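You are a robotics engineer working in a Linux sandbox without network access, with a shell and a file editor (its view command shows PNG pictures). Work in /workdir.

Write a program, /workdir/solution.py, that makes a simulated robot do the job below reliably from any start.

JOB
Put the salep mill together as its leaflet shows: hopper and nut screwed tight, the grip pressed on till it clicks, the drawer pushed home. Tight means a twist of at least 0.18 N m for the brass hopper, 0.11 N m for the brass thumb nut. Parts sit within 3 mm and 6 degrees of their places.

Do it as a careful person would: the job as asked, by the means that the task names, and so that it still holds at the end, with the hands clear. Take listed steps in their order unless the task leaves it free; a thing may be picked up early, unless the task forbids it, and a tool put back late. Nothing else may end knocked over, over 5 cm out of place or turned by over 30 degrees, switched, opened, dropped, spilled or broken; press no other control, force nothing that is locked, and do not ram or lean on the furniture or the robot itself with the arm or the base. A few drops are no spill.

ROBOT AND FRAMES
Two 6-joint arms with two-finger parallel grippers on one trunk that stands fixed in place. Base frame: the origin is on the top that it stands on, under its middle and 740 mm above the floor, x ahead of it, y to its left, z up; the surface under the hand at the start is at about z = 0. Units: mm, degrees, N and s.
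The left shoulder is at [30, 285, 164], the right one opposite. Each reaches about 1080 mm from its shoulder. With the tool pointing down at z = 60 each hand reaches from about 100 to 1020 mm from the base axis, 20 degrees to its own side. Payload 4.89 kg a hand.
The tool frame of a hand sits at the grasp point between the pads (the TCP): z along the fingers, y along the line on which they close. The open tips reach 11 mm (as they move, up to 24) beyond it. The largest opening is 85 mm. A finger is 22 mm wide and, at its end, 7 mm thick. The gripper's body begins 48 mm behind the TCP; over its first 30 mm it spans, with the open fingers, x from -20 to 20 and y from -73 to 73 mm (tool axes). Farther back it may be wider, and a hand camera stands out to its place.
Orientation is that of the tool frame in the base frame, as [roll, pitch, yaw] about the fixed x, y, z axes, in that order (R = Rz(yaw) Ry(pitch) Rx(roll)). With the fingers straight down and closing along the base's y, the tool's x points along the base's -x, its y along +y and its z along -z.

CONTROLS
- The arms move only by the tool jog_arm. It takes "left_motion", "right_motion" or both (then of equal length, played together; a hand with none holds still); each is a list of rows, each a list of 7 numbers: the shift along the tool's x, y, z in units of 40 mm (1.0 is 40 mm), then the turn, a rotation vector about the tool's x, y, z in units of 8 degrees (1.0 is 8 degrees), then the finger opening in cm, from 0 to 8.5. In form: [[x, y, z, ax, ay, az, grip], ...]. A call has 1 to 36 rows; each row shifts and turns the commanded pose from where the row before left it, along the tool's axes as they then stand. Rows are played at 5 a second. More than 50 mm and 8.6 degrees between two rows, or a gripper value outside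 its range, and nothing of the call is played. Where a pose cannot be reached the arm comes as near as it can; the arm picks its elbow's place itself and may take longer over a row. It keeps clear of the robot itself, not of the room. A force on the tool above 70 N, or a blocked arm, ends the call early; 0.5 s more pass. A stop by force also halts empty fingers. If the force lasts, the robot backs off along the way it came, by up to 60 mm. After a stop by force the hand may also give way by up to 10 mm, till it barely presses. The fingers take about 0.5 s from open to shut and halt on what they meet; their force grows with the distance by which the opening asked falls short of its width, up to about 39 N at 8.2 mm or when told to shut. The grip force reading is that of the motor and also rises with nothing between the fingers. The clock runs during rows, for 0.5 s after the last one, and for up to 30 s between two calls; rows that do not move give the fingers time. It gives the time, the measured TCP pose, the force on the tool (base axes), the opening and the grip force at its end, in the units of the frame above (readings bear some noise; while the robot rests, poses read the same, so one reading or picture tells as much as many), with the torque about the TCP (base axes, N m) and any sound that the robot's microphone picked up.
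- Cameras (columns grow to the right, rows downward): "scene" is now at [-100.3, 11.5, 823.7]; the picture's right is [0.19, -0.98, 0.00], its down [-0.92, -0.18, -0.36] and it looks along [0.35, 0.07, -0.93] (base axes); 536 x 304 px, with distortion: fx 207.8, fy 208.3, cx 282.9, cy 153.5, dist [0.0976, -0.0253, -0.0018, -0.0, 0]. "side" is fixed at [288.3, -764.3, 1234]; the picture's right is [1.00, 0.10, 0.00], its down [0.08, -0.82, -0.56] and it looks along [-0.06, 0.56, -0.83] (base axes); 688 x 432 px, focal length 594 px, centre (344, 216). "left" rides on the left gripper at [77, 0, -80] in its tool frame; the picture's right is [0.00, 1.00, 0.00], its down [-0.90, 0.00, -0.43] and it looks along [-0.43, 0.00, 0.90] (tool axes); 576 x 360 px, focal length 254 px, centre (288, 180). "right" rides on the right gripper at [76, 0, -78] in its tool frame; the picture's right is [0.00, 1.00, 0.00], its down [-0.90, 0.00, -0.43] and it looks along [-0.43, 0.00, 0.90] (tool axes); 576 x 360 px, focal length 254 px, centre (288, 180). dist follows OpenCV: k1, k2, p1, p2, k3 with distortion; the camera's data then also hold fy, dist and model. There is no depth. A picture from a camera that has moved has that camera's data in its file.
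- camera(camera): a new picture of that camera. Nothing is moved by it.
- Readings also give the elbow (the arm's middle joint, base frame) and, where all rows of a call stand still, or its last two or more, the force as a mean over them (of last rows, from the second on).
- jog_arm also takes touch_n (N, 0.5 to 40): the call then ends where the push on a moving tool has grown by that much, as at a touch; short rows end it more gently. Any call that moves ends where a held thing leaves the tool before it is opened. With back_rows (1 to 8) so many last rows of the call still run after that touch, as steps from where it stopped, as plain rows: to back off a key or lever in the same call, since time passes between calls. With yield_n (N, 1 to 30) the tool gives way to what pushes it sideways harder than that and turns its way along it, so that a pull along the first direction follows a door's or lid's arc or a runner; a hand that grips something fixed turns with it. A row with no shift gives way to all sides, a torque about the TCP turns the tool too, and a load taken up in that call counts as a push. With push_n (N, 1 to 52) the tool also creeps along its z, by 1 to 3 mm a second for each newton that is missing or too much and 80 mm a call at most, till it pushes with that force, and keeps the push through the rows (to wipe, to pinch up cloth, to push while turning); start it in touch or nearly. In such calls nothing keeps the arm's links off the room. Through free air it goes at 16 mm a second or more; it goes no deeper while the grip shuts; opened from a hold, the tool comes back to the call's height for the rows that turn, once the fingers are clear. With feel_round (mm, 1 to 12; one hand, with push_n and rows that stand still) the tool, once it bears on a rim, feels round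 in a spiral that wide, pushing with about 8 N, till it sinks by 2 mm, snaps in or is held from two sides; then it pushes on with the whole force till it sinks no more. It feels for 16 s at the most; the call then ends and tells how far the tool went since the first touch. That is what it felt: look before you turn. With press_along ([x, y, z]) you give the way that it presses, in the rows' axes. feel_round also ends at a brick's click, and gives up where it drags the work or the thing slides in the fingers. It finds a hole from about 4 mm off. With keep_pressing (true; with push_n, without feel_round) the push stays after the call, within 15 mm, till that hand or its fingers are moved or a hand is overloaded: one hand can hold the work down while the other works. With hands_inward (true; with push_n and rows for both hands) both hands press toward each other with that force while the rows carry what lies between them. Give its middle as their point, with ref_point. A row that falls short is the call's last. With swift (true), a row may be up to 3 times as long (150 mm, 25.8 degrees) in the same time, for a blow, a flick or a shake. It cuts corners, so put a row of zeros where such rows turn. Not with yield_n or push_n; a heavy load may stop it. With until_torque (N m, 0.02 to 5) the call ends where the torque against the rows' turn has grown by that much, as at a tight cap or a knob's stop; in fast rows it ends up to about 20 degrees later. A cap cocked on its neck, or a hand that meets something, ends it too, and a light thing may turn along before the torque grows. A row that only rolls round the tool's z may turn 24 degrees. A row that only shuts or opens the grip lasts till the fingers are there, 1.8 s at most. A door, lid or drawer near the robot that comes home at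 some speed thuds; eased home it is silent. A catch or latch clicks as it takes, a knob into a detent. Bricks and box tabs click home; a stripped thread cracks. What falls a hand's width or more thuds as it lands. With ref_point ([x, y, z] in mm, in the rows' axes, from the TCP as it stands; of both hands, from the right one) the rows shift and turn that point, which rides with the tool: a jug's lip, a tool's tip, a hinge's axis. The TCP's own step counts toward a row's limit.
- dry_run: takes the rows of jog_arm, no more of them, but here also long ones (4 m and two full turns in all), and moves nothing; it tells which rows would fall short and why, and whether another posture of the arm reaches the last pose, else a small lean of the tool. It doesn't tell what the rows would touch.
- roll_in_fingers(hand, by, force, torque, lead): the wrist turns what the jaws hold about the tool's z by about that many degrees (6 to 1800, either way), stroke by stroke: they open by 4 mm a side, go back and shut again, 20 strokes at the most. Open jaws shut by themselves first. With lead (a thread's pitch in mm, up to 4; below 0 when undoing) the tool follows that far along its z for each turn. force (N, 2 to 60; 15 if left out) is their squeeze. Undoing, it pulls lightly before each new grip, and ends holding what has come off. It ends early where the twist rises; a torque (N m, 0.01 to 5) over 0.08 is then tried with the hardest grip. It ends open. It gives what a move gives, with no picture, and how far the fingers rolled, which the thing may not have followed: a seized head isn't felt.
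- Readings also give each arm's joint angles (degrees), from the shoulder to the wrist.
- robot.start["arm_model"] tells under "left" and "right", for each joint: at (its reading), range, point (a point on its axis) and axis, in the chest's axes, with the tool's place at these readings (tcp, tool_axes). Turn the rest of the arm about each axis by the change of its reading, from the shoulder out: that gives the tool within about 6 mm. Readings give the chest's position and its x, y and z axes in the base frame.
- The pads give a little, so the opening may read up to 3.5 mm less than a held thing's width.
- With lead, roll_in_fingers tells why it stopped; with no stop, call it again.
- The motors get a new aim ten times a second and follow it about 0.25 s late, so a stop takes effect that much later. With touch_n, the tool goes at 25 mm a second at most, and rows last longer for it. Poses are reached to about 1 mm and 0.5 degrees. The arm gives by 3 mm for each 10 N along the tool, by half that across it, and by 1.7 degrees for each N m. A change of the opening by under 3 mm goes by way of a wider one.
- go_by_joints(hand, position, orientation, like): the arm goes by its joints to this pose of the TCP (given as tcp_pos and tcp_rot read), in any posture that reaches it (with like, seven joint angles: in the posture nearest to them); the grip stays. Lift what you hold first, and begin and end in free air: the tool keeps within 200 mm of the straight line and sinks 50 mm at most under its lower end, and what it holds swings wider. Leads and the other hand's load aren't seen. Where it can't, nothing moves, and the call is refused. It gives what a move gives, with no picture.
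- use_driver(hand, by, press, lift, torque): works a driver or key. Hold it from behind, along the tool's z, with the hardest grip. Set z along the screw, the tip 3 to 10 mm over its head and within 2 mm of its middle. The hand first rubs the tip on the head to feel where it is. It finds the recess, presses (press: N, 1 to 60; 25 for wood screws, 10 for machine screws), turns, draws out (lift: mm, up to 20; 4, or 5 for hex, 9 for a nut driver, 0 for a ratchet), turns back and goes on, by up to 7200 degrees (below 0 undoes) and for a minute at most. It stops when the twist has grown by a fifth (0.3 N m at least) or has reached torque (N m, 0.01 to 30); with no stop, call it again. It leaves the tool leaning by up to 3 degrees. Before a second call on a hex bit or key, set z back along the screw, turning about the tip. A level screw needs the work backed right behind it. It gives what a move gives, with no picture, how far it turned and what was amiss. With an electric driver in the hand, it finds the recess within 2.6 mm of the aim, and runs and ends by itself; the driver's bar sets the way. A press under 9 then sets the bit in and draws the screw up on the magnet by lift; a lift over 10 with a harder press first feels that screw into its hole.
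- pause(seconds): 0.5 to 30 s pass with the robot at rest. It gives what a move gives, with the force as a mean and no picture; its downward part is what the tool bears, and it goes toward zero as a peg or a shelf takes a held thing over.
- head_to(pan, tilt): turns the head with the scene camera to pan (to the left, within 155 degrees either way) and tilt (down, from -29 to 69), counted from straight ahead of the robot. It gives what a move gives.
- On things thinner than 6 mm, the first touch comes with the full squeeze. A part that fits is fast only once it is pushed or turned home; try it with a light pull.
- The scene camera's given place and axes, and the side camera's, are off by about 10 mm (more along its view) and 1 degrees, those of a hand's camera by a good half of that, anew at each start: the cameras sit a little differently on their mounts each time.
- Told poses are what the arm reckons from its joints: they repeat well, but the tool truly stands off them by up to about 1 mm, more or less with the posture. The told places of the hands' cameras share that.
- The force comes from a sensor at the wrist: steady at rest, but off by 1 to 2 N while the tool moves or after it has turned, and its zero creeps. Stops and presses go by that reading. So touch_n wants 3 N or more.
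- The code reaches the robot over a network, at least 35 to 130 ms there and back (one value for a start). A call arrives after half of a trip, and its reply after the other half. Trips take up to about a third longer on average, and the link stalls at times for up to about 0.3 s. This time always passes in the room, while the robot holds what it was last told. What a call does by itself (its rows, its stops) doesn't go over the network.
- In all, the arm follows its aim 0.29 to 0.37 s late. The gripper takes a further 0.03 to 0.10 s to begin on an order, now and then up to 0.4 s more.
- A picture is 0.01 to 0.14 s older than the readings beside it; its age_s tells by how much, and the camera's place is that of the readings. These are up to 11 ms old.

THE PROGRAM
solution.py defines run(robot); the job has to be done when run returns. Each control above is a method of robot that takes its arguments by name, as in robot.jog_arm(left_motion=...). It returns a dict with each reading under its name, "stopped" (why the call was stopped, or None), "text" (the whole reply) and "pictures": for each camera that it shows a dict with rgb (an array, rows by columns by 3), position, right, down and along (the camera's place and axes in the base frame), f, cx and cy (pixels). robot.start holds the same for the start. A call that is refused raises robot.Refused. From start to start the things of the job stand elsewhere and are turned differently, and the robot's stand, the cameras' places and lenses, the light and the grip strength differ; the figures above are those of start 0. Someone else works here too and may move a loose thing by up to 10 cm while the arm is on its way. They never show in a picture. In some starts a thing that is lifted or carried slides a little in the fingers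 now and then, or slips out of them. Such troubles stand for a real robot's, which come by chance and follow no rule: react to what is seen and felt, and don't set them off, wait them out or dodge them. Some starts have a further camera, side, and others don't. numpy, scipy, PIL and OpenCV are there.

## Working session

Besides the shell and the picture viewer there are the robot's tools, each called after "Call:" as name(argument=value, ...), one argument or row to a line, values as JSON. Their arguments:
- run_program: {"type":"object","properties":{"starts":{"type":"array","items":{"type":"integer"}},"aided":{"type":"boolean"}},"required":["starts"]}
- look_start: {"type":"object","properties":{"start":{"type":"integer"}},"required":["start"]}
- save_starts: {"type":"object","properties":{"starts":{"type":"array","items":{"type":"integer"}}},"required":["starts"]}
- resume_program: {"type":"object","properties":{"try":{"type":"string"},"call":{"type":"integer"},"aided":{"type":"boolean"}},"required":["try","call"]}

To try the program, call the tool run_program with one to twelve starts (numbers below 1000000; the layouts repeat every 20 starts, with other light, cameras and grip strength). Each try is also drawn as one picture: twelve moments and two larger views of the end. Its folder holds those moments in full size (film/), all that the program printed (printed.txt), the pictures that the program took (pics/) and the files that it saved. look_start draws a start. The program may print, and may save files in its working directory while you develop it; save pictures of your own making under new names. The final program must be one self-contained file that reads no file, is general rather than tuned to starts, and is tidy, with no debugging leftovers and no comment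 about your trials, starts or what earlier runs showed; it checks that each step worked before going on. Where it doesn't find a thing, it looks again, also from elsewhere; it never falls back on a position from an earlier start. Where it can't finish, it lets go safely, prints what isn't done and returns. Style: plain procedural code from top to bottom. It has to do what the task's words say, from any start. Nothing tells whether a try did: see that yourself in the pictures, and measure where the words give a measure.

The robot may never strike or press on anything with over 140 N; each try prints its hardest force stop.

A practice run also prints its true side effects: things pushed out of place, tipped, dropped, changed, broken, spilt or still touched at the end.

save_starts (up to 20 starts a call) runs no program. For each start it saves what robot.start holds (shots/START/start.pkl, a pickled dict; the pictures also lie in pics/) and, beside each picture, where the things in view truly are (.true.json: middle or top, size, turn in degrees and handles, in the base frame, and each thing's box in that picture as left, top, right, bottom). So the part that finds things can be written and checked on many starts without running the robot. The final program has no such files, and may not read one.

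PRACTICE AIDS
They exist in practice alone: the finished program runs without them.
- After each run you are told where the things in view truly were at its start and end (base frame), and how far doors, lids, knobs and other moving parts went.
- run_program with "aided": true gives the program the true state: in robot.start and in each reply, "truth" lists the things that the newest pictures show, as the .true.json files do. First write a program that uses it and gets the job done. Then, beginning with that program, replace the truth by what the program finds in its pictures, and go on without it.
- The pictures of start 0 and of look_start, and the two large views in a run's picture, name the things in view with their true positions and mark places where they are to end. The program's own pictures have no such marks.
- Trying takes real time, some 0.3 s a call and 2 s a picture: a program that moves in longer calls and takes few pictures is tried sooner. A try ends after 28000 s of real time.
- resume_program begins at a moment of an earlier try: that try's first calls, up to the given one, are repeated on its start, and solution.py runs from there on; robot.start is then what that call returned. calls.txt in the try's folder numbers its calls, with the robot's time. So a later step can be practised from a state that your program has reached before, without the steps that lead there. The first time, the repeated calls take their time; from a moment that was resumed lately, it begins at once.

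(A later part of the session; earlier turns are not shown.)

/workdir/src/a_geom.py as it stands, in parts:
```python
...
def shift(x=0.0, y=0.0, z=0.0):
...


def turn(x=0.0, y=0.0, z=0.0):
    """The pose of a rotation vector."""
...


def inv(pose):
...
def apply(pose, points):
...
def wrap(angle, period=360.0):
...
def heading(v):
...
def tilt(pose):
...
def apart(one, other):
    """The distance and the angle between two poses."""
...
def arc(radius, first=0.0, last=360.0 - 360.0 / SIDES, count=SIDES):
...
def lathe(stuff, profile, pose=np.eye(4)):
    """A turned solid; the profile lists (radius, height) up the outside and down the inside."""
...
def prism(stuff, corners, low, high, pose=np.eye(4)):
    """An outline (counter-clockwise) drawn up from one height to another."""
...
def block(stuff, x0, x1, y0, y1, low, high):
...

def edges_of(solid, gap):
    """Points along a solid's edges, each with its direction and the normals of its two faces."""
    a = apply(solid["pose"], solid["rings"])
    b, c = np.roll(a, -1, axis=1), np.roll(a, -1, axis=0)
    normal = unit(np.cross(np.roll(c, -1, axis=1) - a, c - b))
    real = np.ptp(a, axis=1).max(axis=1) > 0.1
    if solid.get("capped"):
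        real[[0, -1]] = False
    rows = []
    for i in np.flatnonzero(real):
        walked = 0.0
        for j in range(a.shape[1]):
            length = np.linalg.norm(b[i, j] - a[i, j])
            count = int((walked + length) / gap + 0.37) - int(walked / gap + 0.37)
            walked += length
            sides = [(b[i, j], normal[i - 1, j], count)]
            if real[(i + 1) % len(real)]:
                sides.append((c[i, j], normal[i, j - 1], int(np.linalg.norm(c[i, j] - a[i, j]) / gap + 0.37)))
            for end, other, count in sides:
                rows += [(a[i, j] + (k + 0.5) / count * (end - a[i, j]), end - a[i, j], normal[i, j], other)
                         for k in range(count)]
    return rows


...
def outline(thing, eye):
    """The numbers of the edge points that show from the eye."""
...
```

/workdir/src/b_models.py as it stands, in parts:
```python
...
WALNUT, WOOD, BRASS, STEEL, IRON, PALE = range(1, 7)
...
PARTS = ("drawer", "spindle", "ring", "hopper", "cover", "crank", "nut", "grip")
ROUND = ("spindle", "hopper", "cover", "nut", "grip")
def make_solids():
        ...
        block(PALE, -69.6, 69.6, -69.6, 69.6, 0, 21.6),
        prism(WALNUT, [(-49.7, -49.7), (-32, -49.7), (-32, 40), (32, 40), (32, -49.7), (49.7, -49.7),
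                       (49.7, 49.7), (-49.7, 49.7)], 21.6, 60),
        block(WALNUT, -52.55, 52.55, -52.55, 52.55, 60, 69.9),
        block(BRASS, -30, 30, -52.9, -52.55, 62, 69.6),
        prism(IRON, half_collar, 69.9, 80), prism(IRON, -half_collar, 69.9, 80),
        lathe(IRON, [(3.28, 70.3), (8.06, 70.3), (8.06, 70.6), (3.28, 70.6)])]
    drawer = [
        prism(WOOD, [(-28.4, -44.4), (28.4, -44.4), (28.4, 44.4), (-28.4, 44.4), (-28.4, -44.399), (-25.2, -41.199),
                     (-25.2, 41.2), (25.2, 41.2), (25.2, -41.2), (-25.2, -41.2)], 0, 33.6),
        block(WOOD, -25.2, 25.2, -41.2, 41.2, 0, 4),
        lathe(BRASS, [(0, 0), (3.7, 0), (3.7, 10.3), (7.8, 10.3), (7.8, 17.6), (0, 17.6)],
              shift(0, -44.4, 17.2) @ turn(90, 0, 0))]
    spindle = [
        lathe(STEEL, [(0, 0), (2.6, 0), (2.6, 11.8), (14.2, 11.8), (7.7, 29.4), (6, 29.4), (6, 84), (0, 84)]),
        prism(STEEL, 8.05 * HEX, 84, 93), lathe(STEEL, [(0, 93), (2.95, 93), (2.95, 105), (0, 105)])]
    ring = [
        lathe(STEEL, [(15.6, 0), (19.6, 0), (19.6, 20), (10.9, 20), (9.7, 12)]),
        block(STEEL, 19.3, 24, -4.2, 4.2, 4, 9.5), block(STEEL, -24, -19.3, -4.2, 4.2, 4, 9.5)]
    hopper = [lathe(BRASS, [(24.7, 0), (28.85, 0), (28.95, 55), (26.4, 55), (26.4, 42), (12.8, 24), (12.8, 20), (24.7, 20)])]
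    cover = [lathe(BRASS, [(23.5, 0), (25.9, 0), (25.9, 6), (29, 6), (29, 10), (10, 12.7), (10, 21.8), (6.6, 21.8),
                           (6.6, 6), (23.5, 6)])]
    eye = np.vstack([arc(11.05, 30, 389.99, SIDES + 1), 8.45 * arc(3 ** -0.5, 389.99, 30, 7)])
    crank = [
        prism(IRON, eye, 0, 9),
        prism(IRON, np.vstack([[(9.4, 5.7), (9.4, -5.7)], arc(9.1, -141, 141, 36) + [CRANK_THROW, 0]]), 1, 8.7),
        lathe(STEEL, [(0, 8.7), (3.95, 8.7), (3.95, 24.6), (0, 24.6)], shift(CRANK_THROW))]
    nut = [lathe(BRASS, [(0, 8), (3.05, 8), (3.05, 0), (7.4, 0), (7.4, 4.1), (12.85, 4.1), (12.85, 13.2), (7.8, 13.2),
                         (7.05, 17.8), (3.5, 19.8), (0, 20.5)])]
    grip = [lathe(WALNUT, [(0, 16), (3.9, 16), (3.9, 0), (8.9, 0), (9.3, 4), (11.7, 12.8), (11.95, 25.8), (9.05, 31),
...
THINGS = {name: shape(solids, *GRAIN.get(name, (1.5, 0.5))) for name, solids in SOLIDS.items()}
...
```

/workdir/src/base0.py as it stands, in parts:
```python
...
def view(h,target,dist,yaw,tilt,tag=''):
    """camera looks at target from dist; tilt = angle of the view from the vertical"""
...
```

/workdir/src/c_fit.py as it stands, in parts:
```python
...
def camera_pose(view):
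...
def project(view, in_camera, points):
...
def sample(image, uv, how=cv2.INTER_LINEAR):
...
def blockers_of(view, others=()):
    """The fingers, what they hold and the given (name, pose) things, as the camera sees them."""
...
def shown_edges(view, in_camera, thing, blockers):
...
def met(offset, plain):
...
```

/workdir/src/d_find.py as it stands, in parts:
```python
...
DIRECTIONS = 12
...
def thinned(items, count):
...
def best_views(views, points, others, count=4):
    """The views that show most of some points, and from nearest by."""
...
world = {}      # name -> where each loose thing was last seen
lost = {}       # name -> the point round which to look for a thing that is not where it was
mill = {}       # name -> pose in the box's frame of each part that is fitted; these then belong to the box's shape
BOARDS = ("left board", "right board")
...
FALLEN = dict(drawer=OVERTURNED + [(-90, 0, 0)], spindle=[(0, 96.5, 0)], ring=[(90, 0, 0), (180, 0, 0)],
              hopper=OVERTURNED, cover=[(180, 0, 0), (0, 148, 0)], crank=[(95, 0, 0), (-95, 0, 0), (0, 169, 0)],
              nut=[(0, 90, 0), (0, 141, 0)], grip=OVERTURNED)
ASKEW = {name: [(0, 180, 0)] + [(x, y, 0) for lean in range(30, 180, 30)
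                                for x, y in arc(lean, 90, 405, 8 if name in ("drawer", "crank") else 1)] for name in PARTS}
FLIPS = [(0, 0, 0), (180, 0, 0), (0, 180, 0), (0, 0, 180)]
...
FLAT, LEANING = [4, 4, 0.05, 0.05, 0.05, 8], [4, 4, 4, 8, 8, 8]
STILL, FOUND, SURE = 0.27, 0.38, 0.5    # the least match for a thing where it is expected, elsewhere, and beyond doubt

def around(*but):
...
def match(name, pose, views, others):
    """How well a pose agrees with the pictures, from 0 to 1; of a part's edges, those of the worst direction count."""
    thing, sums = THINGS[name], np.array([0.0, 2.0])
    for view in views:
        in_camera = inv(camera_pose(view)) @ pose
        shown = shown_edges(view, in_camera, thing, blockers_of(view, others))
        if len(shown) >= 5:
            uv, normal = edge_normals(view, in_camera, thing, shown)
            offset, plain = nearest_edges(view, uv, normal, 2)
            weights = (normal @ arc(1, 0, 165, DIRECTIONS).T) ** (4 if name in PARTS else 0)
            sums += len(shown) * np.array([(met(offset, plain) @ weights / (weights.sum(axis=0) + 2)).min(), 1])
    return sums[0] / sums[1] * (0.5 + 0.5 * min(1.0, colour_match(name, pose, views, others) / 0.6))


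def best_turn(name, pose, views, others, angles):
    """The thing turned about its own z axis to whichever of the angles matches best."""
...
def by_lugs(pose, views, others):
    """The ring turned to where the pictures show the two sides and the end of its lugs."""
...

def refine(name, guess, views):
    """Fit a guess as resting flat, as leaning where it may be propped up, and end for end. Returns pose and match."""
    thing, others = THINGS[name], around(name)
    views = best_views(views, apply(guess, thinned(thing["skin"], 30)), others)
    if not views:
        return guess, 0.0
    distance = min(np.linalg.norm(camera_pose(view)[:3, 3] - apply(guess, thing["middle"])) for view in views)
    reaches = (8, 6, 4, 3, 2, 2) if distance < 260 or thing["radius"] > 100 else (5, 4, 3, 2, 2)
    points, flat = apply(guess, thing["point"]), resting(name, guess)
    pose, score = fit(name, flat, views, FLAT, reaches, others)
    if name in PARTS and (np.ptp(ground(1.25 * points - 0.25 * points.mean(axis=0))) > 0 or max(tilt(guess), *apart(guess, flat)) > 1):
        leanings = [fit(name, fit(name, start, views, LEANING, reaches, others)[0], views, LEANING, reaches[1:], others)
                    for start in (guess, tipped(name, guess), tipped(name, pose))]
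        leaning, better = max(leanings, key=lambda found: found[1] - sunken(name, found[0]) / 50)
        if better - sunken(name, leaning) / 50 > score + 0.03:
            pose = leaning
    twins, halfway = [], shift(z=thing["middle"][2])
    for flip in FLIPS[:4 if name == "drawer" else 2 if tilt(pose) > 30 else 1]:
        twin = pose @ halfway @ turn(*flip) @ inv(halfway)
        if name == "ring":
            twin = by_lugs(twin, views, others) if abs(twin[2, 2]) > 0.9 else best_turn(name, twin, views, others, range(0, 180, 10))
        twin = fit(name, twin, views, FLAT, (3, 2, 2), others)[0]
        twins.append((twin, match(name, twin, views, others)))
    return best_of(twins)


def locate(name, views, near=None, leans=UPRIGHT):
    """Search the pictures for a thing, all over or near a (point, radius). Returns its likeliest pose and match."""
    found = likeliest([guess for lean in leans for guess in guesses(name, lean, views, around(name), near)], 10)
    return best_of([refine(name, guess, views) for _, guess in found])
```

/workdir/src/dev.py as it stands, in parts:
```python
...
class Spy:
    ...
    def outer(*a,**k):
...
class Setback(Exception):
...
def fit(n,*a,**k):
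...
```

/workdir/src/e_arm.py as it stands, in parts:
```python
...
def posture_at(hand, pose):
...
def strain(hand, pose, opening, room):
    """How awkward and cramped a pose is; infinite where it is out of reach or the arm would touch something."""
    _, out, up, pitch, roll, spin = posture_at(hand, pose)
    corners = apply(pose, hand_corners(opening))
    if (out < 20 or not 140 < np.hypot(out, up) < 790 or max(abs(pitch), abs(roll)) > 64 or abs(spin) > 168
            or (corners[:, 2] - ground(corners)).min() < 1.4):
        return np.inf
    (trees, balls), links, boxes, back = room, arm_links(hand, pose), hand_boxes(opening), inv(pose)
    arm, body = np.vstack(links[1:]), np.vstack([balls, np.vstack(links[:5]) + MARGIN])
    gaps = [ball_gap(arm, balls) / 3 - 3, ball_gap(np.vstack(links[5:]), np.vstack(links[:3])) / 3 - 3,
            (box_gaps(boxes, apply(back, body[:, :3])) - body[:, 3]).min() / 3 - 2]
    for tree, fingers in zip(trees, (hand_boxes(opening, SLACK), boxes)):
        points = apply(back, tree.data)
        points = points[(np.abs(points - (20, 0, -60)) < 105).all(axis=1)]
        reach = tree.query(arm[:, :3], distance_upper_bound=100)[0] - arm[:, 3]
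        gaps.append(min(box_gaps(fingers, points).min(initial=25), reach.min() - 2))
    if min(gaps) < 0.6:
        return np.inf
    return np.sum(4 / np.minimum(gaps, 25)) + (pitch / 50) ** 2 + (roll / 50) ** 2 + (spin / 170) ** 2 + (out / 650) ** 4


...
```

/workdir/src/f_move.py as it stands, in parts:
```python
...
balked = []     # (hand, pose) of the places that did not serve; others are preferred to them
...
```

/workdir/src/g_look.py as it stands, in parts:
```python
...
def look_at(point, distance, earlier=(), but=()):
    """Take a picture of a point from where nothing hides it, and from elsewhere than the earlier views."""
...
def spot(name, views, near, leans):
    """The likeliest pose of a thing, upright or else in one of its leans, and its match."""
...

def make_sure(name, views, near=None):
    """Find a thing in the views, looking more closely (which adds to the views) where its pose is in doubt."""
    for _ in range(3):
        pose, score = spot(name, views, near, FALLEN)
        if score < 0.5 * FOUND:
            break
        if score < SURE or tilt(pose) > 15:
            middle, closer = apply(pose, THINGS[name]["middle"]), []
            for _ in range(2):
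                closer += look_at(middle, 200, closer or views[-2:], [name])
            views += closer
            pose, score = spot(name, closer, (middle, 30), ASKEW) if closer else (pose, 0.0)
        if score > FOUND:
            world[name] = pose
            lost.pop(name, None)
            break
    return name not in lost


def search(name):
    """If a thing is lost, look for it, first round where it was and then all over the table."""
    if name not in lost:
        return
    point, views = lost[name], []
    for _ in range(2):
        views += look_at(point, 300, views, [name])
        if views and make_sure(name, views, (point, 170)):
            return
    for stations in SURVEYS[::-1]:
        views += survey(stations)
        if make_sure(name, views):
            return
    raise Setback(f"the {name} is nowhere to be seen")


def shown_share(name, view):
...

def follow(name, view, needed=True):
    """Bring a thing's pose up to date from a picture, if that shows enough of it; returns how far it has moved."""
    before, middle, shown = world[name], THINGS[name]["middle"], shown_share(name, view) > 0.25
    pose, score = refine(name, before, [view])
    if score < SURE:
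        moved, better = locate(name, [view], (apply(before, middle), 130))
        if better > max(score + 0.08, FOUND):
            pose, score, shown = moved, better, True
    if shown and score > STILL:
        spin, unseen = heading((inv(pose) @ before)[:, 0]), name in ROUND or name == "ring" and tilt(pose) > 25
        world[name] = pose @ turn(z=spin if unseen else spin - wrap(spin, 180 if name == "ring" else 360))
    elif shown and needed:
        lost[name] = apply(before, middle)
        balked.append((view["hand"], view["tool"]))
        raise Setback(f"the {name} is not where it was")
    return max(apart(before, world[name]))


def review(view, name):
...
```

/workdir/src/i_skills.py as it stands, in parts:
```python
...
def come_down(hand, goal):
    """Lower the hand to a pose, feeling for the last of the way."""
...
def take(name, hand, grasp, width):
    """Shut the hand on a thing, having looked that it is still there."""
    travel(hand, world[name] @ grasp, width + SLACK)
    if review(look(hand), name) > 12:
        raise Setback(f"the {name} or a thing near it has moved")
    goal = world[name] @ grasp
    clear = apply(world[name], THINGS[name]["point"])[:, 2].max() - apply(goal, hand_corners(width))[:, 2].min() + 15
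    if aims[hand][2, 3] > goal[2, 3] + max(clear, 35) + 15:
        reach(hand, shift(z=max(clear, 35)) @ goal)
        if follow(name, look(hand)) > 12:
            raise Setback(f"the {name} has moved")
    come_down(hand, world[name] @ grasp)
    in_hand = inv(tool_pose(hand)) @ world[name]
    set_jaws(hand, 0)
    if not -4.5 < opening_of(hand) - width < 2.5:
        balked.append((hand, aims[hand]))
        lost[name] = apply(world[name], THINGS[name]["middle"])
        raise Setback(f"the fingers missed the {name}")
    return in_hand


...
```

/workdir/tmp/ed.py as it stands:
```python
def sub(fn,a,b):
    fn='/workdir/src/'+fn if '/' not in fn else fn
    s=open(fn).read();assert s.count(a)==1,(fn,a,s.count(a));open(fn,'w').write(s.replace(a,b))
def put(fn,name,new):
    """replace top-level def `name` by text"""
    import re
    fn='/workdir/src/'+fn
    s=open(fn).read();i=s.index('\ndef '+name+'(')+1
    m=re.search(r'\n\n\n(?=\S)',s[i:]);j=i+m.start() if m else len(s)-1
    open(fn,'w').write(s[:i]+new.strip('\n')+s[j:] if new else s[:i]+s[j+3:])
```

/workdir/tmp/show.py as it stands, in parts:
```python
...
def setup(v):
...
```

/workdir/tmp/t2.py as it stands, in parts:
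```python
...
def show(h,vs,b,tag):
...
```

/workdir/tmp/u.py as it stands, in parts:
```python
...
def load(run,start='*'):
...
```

```bash
cd /workdir && export OMP_NUM_THREADS=1 OPENBLAS_NUM_THREADS=1 && awk '/INJECT hopper/{f=1} /STEP tighten_hopper/{f=0} f' runs/017_start10/log.txt | grep -E "^# (SETB|load|put_down|choose|spot hop|TRULY|follow hop|height)|view [0-9]" | awk '/view [0-9]/{v=$NF} /^#/{print v, substr($0,3,125)}' | sed 's/, /,/g' | head -50; SZ=166 python tmp/pics.py 17/10:hopper:64,65,66,67,68,69,70,71,72,73,74,83,84,85,86,87,88,89:T
```

```text
 SETBACK the hopper slipped out of the fingers 
64 spot hopper [275.4,216.9,35.7] y-28.5 t86.5 0.61 ERR [0.4,-1.3,-1.6] true y9.0 t90 
66 spot hopper [274.4,218.2,37.7] y3.5 t89.2 0.63 ERR [-0.2,0.0,-0.9] true y9.0 t90 
66 choose_grasp hopper left [7.4,-0.0,48.2] y-0.0 t130.0 [-42. 366. 123.  32.  23. -32.] 
67 follow hopper [0.66] d179.8 [284.1,163.1,38.5] y99.2 t91.7 ERR [0.7,-0.7,-1.3] true y9.0 t90 
67 SETBACK the hopper or a thing near it has moved 
68 choose_grasp hopper left [7.1,1.9,48.2] y15.0 t130.0 [ 23. 114.  99.  26. -37.  72.] 
69 follow hopper [0.58] d2.6 [283.1,164.6,37.2] y-83.0 t89.1 ERR [0.1,0.8,-1.4] true y9.0 t90 
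70 follow hopper [0.76] d179.0 [274.8,219.0,39.7] y-83.0 t90.9 ERR [0.3,0.8,0.3] true y9.0 t90 
70 SETBACK the hopper has moved 
70 choose_grasp hopper left [7.4,-0.0,48.2] y-0.0 t130.0 [-42. 373. 121.  34.  24. -31.] 
71 follow hopper [0.67] d3.3 [275.3,217.3,36.9] y98.8 t88.7 ERR [0.6,-0.8,-1.5] true y9.0 t90 
72 follow hopper [0.65] d179.6 [283.8,163.8,39.1] y97.9 t90.5 ERR [0.3,-0.1,-0.2] true y9.0 t90 
72 SETBACK the hopper has moved 
73 choose_grasp hopper left [7.1,1.9,48.2] y15.0 t130.0 [ 23. 113. 102.  25. -36.  74.] 
74 follow hopper [0.64] d2.9 [282.8,165.1,36.7] y-82.2 t88.8 ERR [-0.1,1.3,-1.7] true y9.0 t90 
75 follow hopper [0.71] d2.2 [283.4,164.9,38.8] y-82.2 t88.8 ERR [0.1,1.1,0.4] true y9.0 t90 
76 load hopper [0.79,0.85] [1.1,-0.5,0.4] [0.0,1.2,-0.2]  ERR [-0.4,0.0,0.3] true y9.0 t90
77 load hopper [0.84,0.83] [-0.0,-0.0,0.1] [-0.0,-0.0,0.1]  ERR [-1.0,0.1,-0.4] true y159.0 t180
78 load hopper [0.83,0.84] [0.3,-0.0,-0.2] [0.0,0.1,-0.0]  ERR [-1.7,0.3,0.2] true y159.0 t180
78 height_over [0.1,-0.4,2.9] y0.1 t0.0 
78 height_over [-0.1,-0.1,-0.3] y-0.0 t0.4 
78 SETBACK the hopper did not go home in its seat 
79 load hopper [0.86,0.87] [-0.1,0.0,-0.0] [-0.0,0.2,0.0]  ERR [0.0,1.2,-0.3] true y84.0 t180
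80 load hopper [0.8,0.8] [0.2,-0.1,-0.1] [0.0,0.1,-0.0]  ERR [-0.6,1.3,-0.6] true y84.0 t180
80 height_over [-0.2,0.6,3.3] y0.1 t0.5 
80 height_over [-0.5,0.4,0.2] y0.1 t0.3 
80 SETBACK the hopper did not go home in its seat 
80 SETBACK the hopper slipped out of the fingers 
82 spot hopper [455.9,306.1,38.9] y-27.7 t90.0 0.61 ERR [0.4,-0.3,0.9] true y-117.0 t90 
84 spot hopper [406.8,331.4,38.4] y-121.7 t90.3 0.76 ERR [0.2,-0.3,0.2] true y-117.0 t90 
84 choose_grasp hopper left [8.9,0.0,22.5] y180.0 t130.0 [ -4. 438. 129.  38.  15. 162.] 
85 follow hopper [0.84] d0.6 [406.4,331.3,38.0] y-27.4 t90.5 ERR [-0.2,-0.4,-0.3] true y-117.0 t90 
86 follow hopper [0.44,0.21,0.24] d179.7 [455.7,305.4,37.1] y-27.6 t88.6 ERR [0.4,-0.8,-0.2] true y-117.0 t90 
86 SETBACK the hopper has moved 
87 choose_grasp hopper left [9.0,0.0,45.3] y180.0 t110.0 [ 16. 164.  89. -14. -13. -42.] 
88 follow hopper [0.55] d1.9 [455.8,306.0,38.6] y155.7 t90.3 ERR [0.3,-0.5,0.5] true y-117.0 t90 
89 follow hopper [0.63] d0.8 [455.0,305.9,38.3] y167.2 t90.1 ERR [-0.4,-0.5,0.2] true y-117.0 t90 
90 load hopper [0.69,0.69] [-0.0,-0.2,-0.1] [-0.0,0.0,-0.2]  ERR [-0.9,-0.7,0.7] true y-117.0 t90
91 load hopper [0.67,0.67] [0.0,-0.1,0.0] [0.0,0.1,0.1]  ERR [0.0,0.5,-0.0] true y32.0 t0
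92 load hopper [0.63,0.63] [-0.2,-0.0,-0.1] [0.0,-0.2,-0.0]  ERR [-0.4,0.9,-0.0] true y33.0 t0
92 height_over [0.5,0.2,4.3] y-0.2 t0.2 
92 height_over [0.5,0.2,4.3] y-0.1 t0.2 
```

View /workdir/tmp/m.png

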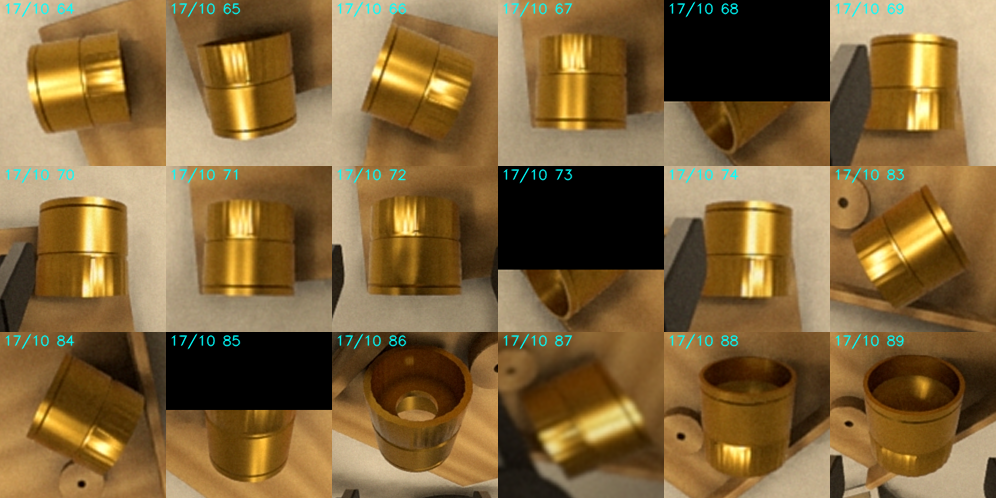

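```bash
cd /workdir && export OMP_NUM_THREADS=1 OPENBLAS_NUM_THREADS=1 && cat > tmp/t.py <<'E'
exec(open('/workdir/tmp/show.py').read())
V=load(17,10)
for i,flip in((70,0),(72,1),(75,1)):
    v=V[i];setup(v);P=V[i+1]['world'].get('hopper',v['world']['hopper']) if i!=75 else V[76]['tool']@shift(z=0)@V[76]['held'][0][1]
    if i==75: P=shift(z=38.8-P[2,3])@P
    if flip: P=P@shift(z=27.5)@turn(180)@shift(z=-27.5)
    P=fit('hopper',P,[v],FLAT)[0]
    C=inv(camera_pose(v))@P;a=heading(inv(C)[:3,3]);Z=np.arange(-3,58,.25)
    pts=np.array([np.c_[arc(28.9,a-35,a+35,30),np.full(30,z)] for z in Z])
    g=np.log(sample(v['image'],project(v,C,pts),cv2.INTER_CUBIC)[...,1].clip(5)).mean(1);d=np.gradient(g)
    print(i,[(float(Z[k]),round(float(d[k]),2)) for k in range(1,len(Z)-1) if abs(d[k])>.025 and abs(d[k])>=max(abs(d[k-1]),abs(d[k+1]))])
E
python tmp/t.py
```

```text
70 [(-0.25, 0.08), (21.5, 0.05), (23.0, -0.16), (24.0, 0.15), (49.5, -0.22), (50.75, 0.22), (55.0, 0.08)]
72 [(21.5, 0.03), (23.25, -0.15), (24.25, 0.11), (50.0, -0.13), (51.0, 0.17), (55.0, 0.18)]
75 [(-0.25, 0.1), (21.5, 0.05), (23.0, -0.14), (23.75, 0.16), (49.5, -0.21), (50.75, 0.21), (54.75, 0.08)]
```

```bash
cd /workdir && export OMP_NUM_THREADS=1 OPENBLAS_NUM_THREADS=1 && cat > tmp/e1.py <<'E'
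exec(open('/workdir/tmp/ed.py').read())
sub('b_models.py','''(12.8, 20), (24.7, 20)])]
''','''(12.8, 20), (24.7, 20)])]
    hopper += [lathe(BRASS, [(28.7, z), (29, z), (29, z + 1.15), (28.7, z + 1.15)]) for z in (22.9, 49.6)]
''')
E
python tmp/e1.py; cat > tmp/t.py <<'E'
exec(open('/workdir/tmp/show.py').read())
def twins(name,pose,views):
    thing=THINGS[name];o=[];others=around(name);halfway=shift(z=thing['middle'][2])
    pose=fit(name,pose,views,LEANING,others=others)[0]
    for flip in FLIPS[:4 if name=='drawer' else 2]:
        t=fit(name,pose@halfway@turn(*flip)@inv(halfway),views,FLAT,(3,2,2),others)[0]
        n=sum(len(shown_edges(v,inv(camera_pose(v))@t,thing,blockers_of(v,others))) for v in views)
        o.append(f'{match(name,t,views,others):.2f}/{n}')
    return ' '.join(o)
V=load(17,10);P=V[71]['world']['hopper']
for i in (64,65,66,67,69,70,71,72,74,75): setup(V[i]);print('hop',i,twins('hopper',P,[V[i]]),end='; ')
P=V[89]['world']['hopper']
for i in (82,83,84,85,86,88,89): setup(V[i]);print('hop',i,twins('hopper',P,[V[i]]),end='; ')
print()
for s,I in((4,(17,19,20)),(5,(24,25,26,28,29)),(7,(23,24,26,27,28)),(9,(28,29))):
    V=load(17,s);P=V[I[0]]['world']['drawer']
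    for i in I:
        if V[i]['by'][-1]=='take': setup(V[i]);print(s,i,f"t{tilt(P):.0f} true t{V[i]['truth']['powder drawer']['tilt']}",twins('drawer',P,[V[i]]))
E
python tmp/t.py; SZ=200 python tmp/pics.py 17/4:drawer:17,19:T 17/5:drawer:24,26,28:T 17/7:drawer:23,24:T 17/9:drawer:28,39,40:T
```

```text
hop 64 0.59/727 0.46/729; hop 65 0.59/717 0.48/724; hop 66 0.47/610 0.45/606; hop 67 0.60/517 0.52/576; hop 69 0.49/568 0.42/593; hop 70 0.65/546 0.42/543; hop 71 0.61/617 0.49/611; hop 72 0.57/541 0.50/541; hop 74 0.54/563 0.41/556; hop 75 0.61/540 0.37/540; hop 82 0.62/654 0.41/561; hop 83 0.72/610 0.51/604; hop 84 0.72/607 0.56/603; hop 85 0.66/429 0.40/272; hop 86 0.52/576 0.40/552; hop 88 0.58/762 0.40/734; hop 89 0.62/775 0.42/812; 
4 17 t11 true t11 0.65/723 0.52/634 0.64/668 0.53/731
4 19 t11 true t11 0.69/664 0.62/644 0.64/718 0.68/606
4 20 t11 true t11 0.65/756 0.50/714 0.65/742 0.50/758
5 24 t2 true t0 0.53/720 0.49/727 0.53/697 0.45/734
5 25 t2 true t0 0.47/654 0.40/632 0.55/598 0.33/730
5 26 t2 true t0 0.46/609 0.28/586 0.38/517 0.29/682
5 28 t2 true t0 0.45/735 0.45/743 0.53/711 0.38/747
5 29 t2 true t0 0.48/653 0.39/632 0.52/597 0.35/730
7 23 t0 true t0 0.57/732 0.51/729 0.69/712 0.46/732
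7 24 t0 true t0 0.63/421 0.39/438 0.56/399 0.44/480
7 26 t0 true t0 0.59/732 0.46/742 0.66/711 0.46/745
7 27 t0 true t0 0.58/419 0.40/436 0.49/395 0.44/483
9 28 t7 true t8 0.54/728 0.46/746 0.60/703 0.42/747
```

View /workdir/tmp/m.png

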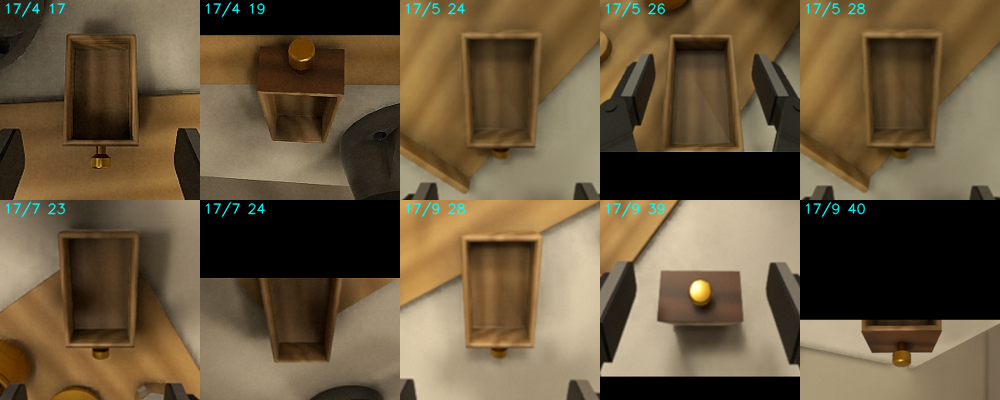

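```bash
cd /workdir && export OMP_NUM_THREADS=1 OPENBLAS_NUM_THREADS=1 && rm -rf /tmp/src_bak3 && cp -r src /tmp/src_bak3 && cat > tmp/e1.py <<'E'
exec(open('/workdir/tmp/ed.py').read())
sub('a_geom.py','''def edges_of(''','''def tray(outer, inner):
    """A block with another taken out of its top."""
    return dict(outer, rings=np.vstack([outer["rings"][:3], inner["rings"][2::-1]]),
                inside=lambda p: outer["inside"](p) & ~inner["inside"](p))


def edges_of(''')
sub('b_models.py','''        prism(WOOD, [(-28.4, -44.4), (28.4, -44.4), (28.4, 44.4), (-28.4, 44.4), (-28.4, -44.399), (-25.2, -41.199),
                     (-25.2, 41.2), (25.2, 41.2), (25.2, -41.2), (-25.2, -41.2)], 0, 33.6),
        block(WOOD, -25.2, 25.2, -41.2, 41.2, 0, 4),
''','''        tray(block(WOOD, -28.4, 28.4, -44.4, 44.4, 0, 33.6), block(WOOD, -25.2, 25.2, -41.2, 41.2, 4, 33.6)),
''')
sub('d_find.py','''def refine(name, guess, views):
    """Fit a guess as resting flat, as leaning where it may be propped up, and end for end. Returns pose and match."""
''','''def right_way(name, pose, views, others):
    """Of the poses that give a part much the same outline, the one for which the pictures show most edges."""
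    thing, halfway, twins = THINGS[name], shift(z=THINGS[name]["middle"][2]), []
    for flip in FLIPS[:4 if name == "drawer" else 2 if tilt(pose) > 30 else 1]:
        twin = pose @ halfway @ turn(*flip) @ inv(halfway)
        if name == "ring":
            twin = by_lugs(twin, views, others) if abs(twin[2, 2]) > 0.9 else best_turn(name, twin, views, others, range(0, 180, 10))
        twin = fit(name, twin, views, FLAT, (3, 2, 2), others)[0]
        edges = sum(len(outline(thing, (inv(twin) @ camera_pose(view))[:3, 3])) for view in views)
        twins.append((edges * (credit((twin, match(name, twin, views, others))) - CHANCE), twin))
    return max(twins, key=lambda one: one[0])[1]


def refine(name, guess, views, earlier=()):
    """Fit a guess as resting flat and, where it may be propped up, as leaning. Returns pose and match."""
''')
s=open('/workdir/src/d_find.py').read()
i=s.index('    twins, halfway = [], shift');j=s.index('\n\n\ndef locate')
open('/workdir/src/d_find.py','w').write(s[:i]+'''    pose = fit(name, right_way(name, pose, views + list(earlier), others), views, FLAT, (3, 2, 2), others)[0]
    return pose, match(name, pose, views, others)'''+s[j:])
put('d_find.py','best_of','''def credit(found):
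    """The worth of a (pose, match); a thing is taken to have fallen over only if that is plainly likelier."""
    return found[1] - 0.06 * (tilt(found[0]) > 30)


def best_of(found):
    return max(found, key=credit, default=(np.eye(4), 0.0))''')
sub('d_find.py','STILL, FOUND, SURE = 0.27','CHANCE = 0.2                            # the match that any cluttered spot gives\nSTILL, FOUND, SURE = 0.27')
sub('d_find.py','''mill = {} ''','''seen = {}       # name -> the latest views that showed a thing where it now is
mill = {} ''')
sub('d_find.py','''            weights = (normal @ arc(1, 0, 165, DIRECTIONS).T) ** (4 if name in PARTS else 0)
            sums += len(shown) * np.array([(met(offset, plain) @ weights''','''            weights = (normal @ arc(1, 0, 165, DIRECTIONS).T) ** sharpness
            sums += len(shown) * np.array([(met(offset / leeway, plain) @ weights''')
sub('d_find.py','''    thing, sums = THINGS[name], np.array([0.0, 2.0])
''','''    thing, sums = THINGS[name], np.array([0.0, 2.0])
    sharpness, leeway = (4, 1.0) if name in PARTS else (0, 1.7)
''')
put('g_look.py','make_sure','''def make_sure(name, views, near=None, sure=1.0):
    """Find a thing in the views, and look more closely (which adds to the views) at a part whose match is not sure."""
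    for _ in range(3):
        pose, score = spot(name, views, near, FALLEN)
        if score < CHANCE:
            break
        if name in PARTS and (score < sure or tilt(pose) > 15):
            middle, closer = apply(pose, THINGS[name]["middle"]), []
            for _ in range(2):
                closer += look_at(middle, 200, closer or views[-2:], [name])
            views += closer
            pose, score = spot(name, closer, (middle, 30), ASKEW) if closer else (pose, 0.0)
        if score > FOUND:
            world[name], seen[name] = pose, best_views(views, apply(pose, thinned(THINGS[name]["skin"], 30)), around(name))
            lost.pop(name, None)
            break
    return name not in lost''')
put('g_look.py','follow','''def follow(name, view, needed=True):
    """Bring a thing's pose up to date from a picture, if that shows enough of it; returns how far it has moved."""
    before, middle, shown = world[name], THINGS[name]["middle"], shown_share(name, view) > 0.25
    earlier = seen[name] if name in PARTS else []
    pose, score = refine(name, before, [view], earlier)
    if score < SURE:
        moved, better = locate(name, [view], (apply(before, middle), 130))
        if better > max(score + 0.08, FOUND):
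            pose, score, shown, earlier = moved, better, True, []
    if shown and score > STILL:
        spin, unseen = heading((inv(pose) @ before)[:, 0]), name in ROUND or name == "ring" and tilt(pose) > 25
        world[name] = pose @ turn(z=spin if unseen else spin - wrap(spin, 180 if name == "ring" else 360))
        seen[name] = [view] + earlier[:4]
    elif shown and needed:
        lost[name] = apply(before, middle)
        balked.append((view["hand"], view["tool"]))
        raise Setback(f"the {name} is not where it was")
    return max(apart(before, world[name]))''')
sub('g_look.py','''        make_sure(name, views)
    face_front''','''        make_sure(name, views, sure=SURE)
    face_front''')
sub('g_look.py','''        if score < 0.5 * FOUND:
            raise''','''        if score < CHANCE:
            raise''')
sub('i_skills.py','''    come_down(hand, world[name] @ grasp)
    in_hand''','''    lost[name] = apply(world[name], THINGS[name]["middle"])
    come_down(hand, world[name] @ grasp)
    in_hand''')
sub('i_skills.py','''        lost[name] = apply(world[name], THINGS[name]["middle"])
        raise Setback(f"the fingers missed the {name}")
    return in_hand''','''        raise Setback(f"the fingers missed the {name}")
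    del lost[name]
    return in_hand''')
sub('e_arm.py','''    _, out, up, pitch, roll, spin = posture_at(hand, pose)
    corners''','''    swing, out, up, pitch, roll, spin = posture_at(hand, pose)
    corners''')
sub('e_arm.py','''or abs(spin) > 168
            or (corners''','''or abs(spin) > 168
            or abs(swing) > 130 or (corners''')
E
python tmp/e1.py; cat tmp/sp.py tmp/mock.py;  awk '/INJECT cover/{f=1} f' runs/017_start4/log.txt | grep -E "^# (SETB|spot cov|follow cov)|view [0-9]" | awk '/view [0-9]/{v=$NF} /^#/{print v, substr($0,3,100)}' | sed 's/, /,/g' | head -12
```

```text
# sp.py run start name  F:36,37 A:40,51 ...
exec(open('/workdir/tmp/show.py').read())
import time
V=load(int(sys.argv[1]),sys.argv[2]);n=sys.argv[3];ims=[]
for a in sys.argv[4:]:
    vs=[V[int(i)] for i in a[2:].split(',')];setup(vs[-1]);t=vs[-1]['truth'][NAMES[n]];t0=time.time()
    P,s=spot(n,vs,None if a[0]=='S' else (np.array(t['centre']),170 if a[0]=='F' else 30),ASKEW if a[0]=='A' else FALLEN)
    if P is None: print(a,None);continue
    print(a,brief(P),round(s,2),'err',(apply(P,CENTRE[n])-t['centre']).round(1),t['tilt'],f'{time.time()-t0:.0f}s');ims+=[crop(v,n,P,200) for v in vs[:2]]
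montage(ims,4)
exec(open('/workdir/tmp/lib.py').read())
import time
S={}
class R:
    Refused=KeyboardInterrupt
    def rd(self,stopped=None):
        r=dict(stopped=stopped,text='heard: snap')
        for h in HANDS: r.update({h+'_tcp_pos':S[h][:3,3],h+'_tcp_rot':Rotation.from_matrix(S[h][:3,:3]).as_euler('xyz',degrees=True),h+'_opening':S[h+'o'],h+'_wrist_torque':[0,0,0],h+'_ft_force':[0,0,0]})
        return r
    def jog_arm(self,**k):
        for h in HANDS:
            for r in k.get(h+'_motion',[]):
                assert np.linalg.norm(r[:3])<=1.25 and (np.linalg.norm(r[3:6])<=8.6/8 or (np.abs(r[:5]).max()<1e-9 and abs(r[5])<=3)) and 0<=r[6]<=8.5,r
                S[h]=S[h]@shift(*np.multiply(r[:3],40))@turn(*np.multiply(r[3:6],8));S['t']+=max(.2,('touch_n' in k)*np.linalg.norm(r[:3])*40/25)
                if r[6]>0: S[h+'o']=r[6]*10
                elif S[h+'j']>0: S[h+'o']=max(0,S[h+'o']-SLACK) if not any(r[:6]) else 0
                S[h+'j']=r[6]
                q=posture_at(h,S[h])
                if abs(q[5])>172: S['w'].add('spin')
                g=ball_gap(np.vstack(arm_links(h,S[h])+[np.c_[apply(S[h],hand_corners(30)),np.zeros(112)]]),np.vstack(arm_links(OTHER[h],S[OTHER[h]])+[np.c_[apply(S[OTHER[h]],hand_corners(30)),np.zeros(112)]]));S['g']=min(S['g'],g)
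        S['t']+=.65;return self.rd('touch' if k.get('touch_n')==3 else None)
    def roll_in_fingers(self,hand,**k): S[hand+'o']+=13;S[hand+'j']=1;return self.rd('twist')
def look(h): return dict(hand=h,tool=S[h])
def follow(*a,**k): return 0
review=check_load=follow
def sight_box(v): return world['box']
def sight_part(n,e,v,b): return e,1-abs(e[1,3])/1000
def sight_drawer(v):
    S['d']=S.get('d',0)+1
    if S['d']%3==1: return 46
    add_to_mill('drawer',SEATS['drawer']);return 0
BAS=dict(drawer=[(66,0),(125,90),(181,180)],spindle=[(5,0),(181,96.5)],ring=[(58,0),(118,90),(181,180)],hopper=[(46,0),(134,90),(181,180)],cover=[(72,0),(160,148),(181,180)],crank=[(72,0),(120,90),(181,169)],nut=[(37,0),(115,90),(181,141)],grip=[(27,0),(160,90),(181,180)])
def search(n):
    if lost.pop(n,None) is None or n=='box': return
    P=world[n];t=tilt(P);g=[b for a,b in BAS[n] if t<a][0]
    world[n]=resting(n,nudged(P,np.r_[0,0,0,unit(np.cross(UP,P[:3,2]))*(g-t)],THINGS[n]['middle']))
def twist_tight(*a): return True
def sight_crank(v):
    a=heading(mill['crank'][:,0]);add_to_mill('crank',SEATS['crank']);return a
_c=choose_grasp
def choose_grasp(n,w):
    t=time.time();r=_c(n,w);print(n[:3],r and f'{r[0][0]}{180-tilt(r[1]):.0f}',*([f'({time.time()-t:.0f}s)']*(time.time()-t>3)),end=' ');return r
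def init(s):
    d=pickle.load(open(f'/workdir/shots/{s}/start.pkl','rb'));r=R();r.start=d
    world.clear();mill.clear();held.clear();THINGS['box']=THINGS['bare box'];world.update(pickle.load(open(f'/workdir/tmp/world{s}.pkl','rb')));world['leaflet'][2,3]=0;B=world['box']
    if s==3: world['spindle']=shift(197,367,10)
    if s==5: world['nut']=shift(535,-157,0)
    S.update(t=0,g=999,w=set())
    for h in HANDS: S[h]=shift(*d[h+'_tcp_pos'])@DOWN;S[h+'o']=85;S[h+'j']=8.5
    return r,B
for s in map(int,sys.argv[1:]) if 'mock' in sys.argv[0] else ():
    r,B=init(s)
    STEPS[0]=('',lambda:0);TRIES=2;t=time.time();print(s,end=': ')
    _p=print;print=lambda *a,**k:_p(*[str(x)[:60] for x in a],end=' ');run(r);print=_p;print(f"   sim {S['t']:.0f}s cpu {time.time()-t:.0f}s armgap {S['g']:.0f}",S['w'] or '',np.round(apart(B,world['box'])),flush=True)
 SETBACK the cover slipped out of the fingers 
54 spot cover [65.0,-157.9,0.0] y-0.2 t0.0 0.57 ERR [-0.0,1.1,0.0] true y115.0 t180 
55 follow cover [0.53] d1.0 [64.0,-157.8,0.0] y-0.2 t0.0 ERR [-1.0,1.2,0.0] true y115.0 t180 
56 follow cover [0.29,0.33] d1.4 [63.3,-156.6,0.0] y-0.2 t0.0 ERR [-1.7,2.4,0.0] true y115.0 t180 
56 SETBACK the right hand did not get to its place (stopped in row 9 (right hand): the force on the too
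58 follow cover [0.52] d4.4 [66.3,-159.8,0.0] y-0.2 t0.0 ERR [1.3,-0.8,0.0] true y115.0 t180 
59 follow cover [0.42,0.42] d0.5 [66.4,-160.2,-0.0] y-0.2 t0.0 ERR [1.4,-1.2,-0.0] true y115.0 t18
59 SETBACK the right hand did not get to its place (stopped in row 9 (right hand): the force on the too
60 follow cover [0.47,0.46] d3.8 [62.6,-160.0,0.0] y-0.2 t0.0 ERR [-2.4,-1.0,0.0] true y115.0 t179
61 follow cover [0.38,0.38] d0.6 [62.7,-159.4,0.0] y-0.2 t0.0 ERR [-2.3,-0.4,0.0] true y115.0 t179
61 SETBACK the right hand did not get to its place (stopped in row 9 (right hand): the force on the too
63 follow cover [0.54] d3.9 [66.2,-157.9,0.0] y-0.2 t0.0 ERR [2.2,1.1,0.0] true y115.0 t180 
```

```bash
cd /workdir && export OMP_NUM_THREADS=1 OPENBLAS_NUM_THREADS=1 && cat tmp/det.py; python tmp/sp.py 17 4 cover A:54,55 A:55,58 A:58,60 A:60,63; grep -n "spot cover" runs/017_start4/log.txt | cut -c1-110 | tail -8
```

```text
exec(open('/workdir/tmp/lib.py').read())
import time
M=pickle.load(open('/workdir/tmp/mounts.pkl','rb'))
HOME={'left':shift(330,480,330)@DOWN,'right':shift(330,-480,330)@DOWN}
for s in map(int,sys.argv[1:]):
    V=survey_views(s)[:16];V=V[1:8]+V[9:];mounts.update(M[s]);T=V[-1]['truth'];world.clear();world['box']=tp(T,'box');line='';t=time.time()
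    for v in V:
        b=np.vstack(arm_links(v['hand'],v['tool'])[:3]+arm_links(OTHER[v['hand']],HOME[OTHER[v['hand']]])[:3]);b=b[b[:,2]<300]
        v['arms']=np.c_[apply(inv(camera_pose(v)),b[:,:3]),b[:,3]]
    for n in ('leaflet',)+BOARDS+('hopper','cover','drawer','crank','grip','nut','spindle','ring'):
        near={'left board':(np.array([330,300]),250),'right board':(np.array([330,-250]),250),'leaflet':(np.array([600,0]),180)}.get(n)
        P,sc=locate(n,V,near)
        if sc<.45 and n in PARTS:
            Q,s2=locate(n,V,near,FALLEN[n]);line+=f' [{sc*100:.0f}/{s2*100:.0f}]'
            if s2>sc+.05: P,sc=Q,s2
        if P is None: line+=f' {n} NONE';continue
        world[n]=P;tr=T[NAMES[n]];e=np.linalg.norm(apply(P,CENTRE[n])-tr['centre'])
        dy=wrap(heading((inv(tp(T,n))@P)[:3,0]),180 if n=='ring' else 360) if n not in ROUND else 0
        line+=f" {n[:3]} {sc*100:.0f}"+(f"(!{e:.0f}mm y{dy:.0f} t{tilt(P):.0f}/{tr['tilt']})" if e>(8 if n=='leaflet' else 3) or abs(dy)>4 or abs(tilt(P)-tr['tilt'])>4 else '')
    print(s,line,f'{time.time()-t:.0f}s',flush=True)
A:54,55 [65.2, -159.0, 21.3] yaw -40.6 tilt 176.6 0.68 err [-0.4  0.2 -0.7] 180 5s
A:55,58 [65.1, -159.1, 22.3] yaw -99.8 tilt 178.2 0.63 err [-0.2 -0.1  0.3] 180 4s
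A:58,60 [64.8, -159.5, 23.6] yaw -176.0 tilt 177.5 0.61 err [-0.6 -0.3  1.6] 179 3s
A:60,63 [64.7, -159.2, 23.7] yaw 41.3 tilt 177.8 0.65 err [ 0.3 -0.3  1.7] 180 3s
38:# spot cover [125.8, -154.9, 6.3] y0.3 t13.7 0.63 ERR [0.2, 0.1, 1.0] true y65.0 t14 
303:# spot cover [65.0, -157.9, 0.0] y-0.2 t0.0 0.57 ERR [-0.0, 1.1, 0.0] true y115.0 t180 
418:# spot cover [66.2, -157.5, 0.0] y-0.3 t0.0 0.54 ERR [1.2, 1.5, 0.0] true y115.0 t180 
425:# spot cover [66.4, -157.7, 0.0] y-0.9 t0.0 0.60 ERR [1.4, 1.3, 0.0] true y115.0 t180 
437:# spot cover [66.5, -157.8, 0.0] y-0.9 t0.0 0.57 ERR [1.5, 1.2, 0.0] true y115.0 t180 
444:# spot cover [66.0, -157.6, 0.0] y-0.6 t0.0 0.56 ERR [1.0, 1.4, 0.0] true y115.0 t180 
456:# spot cover [66.1, -157.6, 0.0] y-0.3 t0.0 0.55 ERR [1.1, 1.4, 0.0] true y115.0 t180 
478:# spot cover [66.2, -157.3, 0.0] y-0.4 t0.0 0.61 ERR [1.2, 1.7, 0.0] true y115.0 t180 
```

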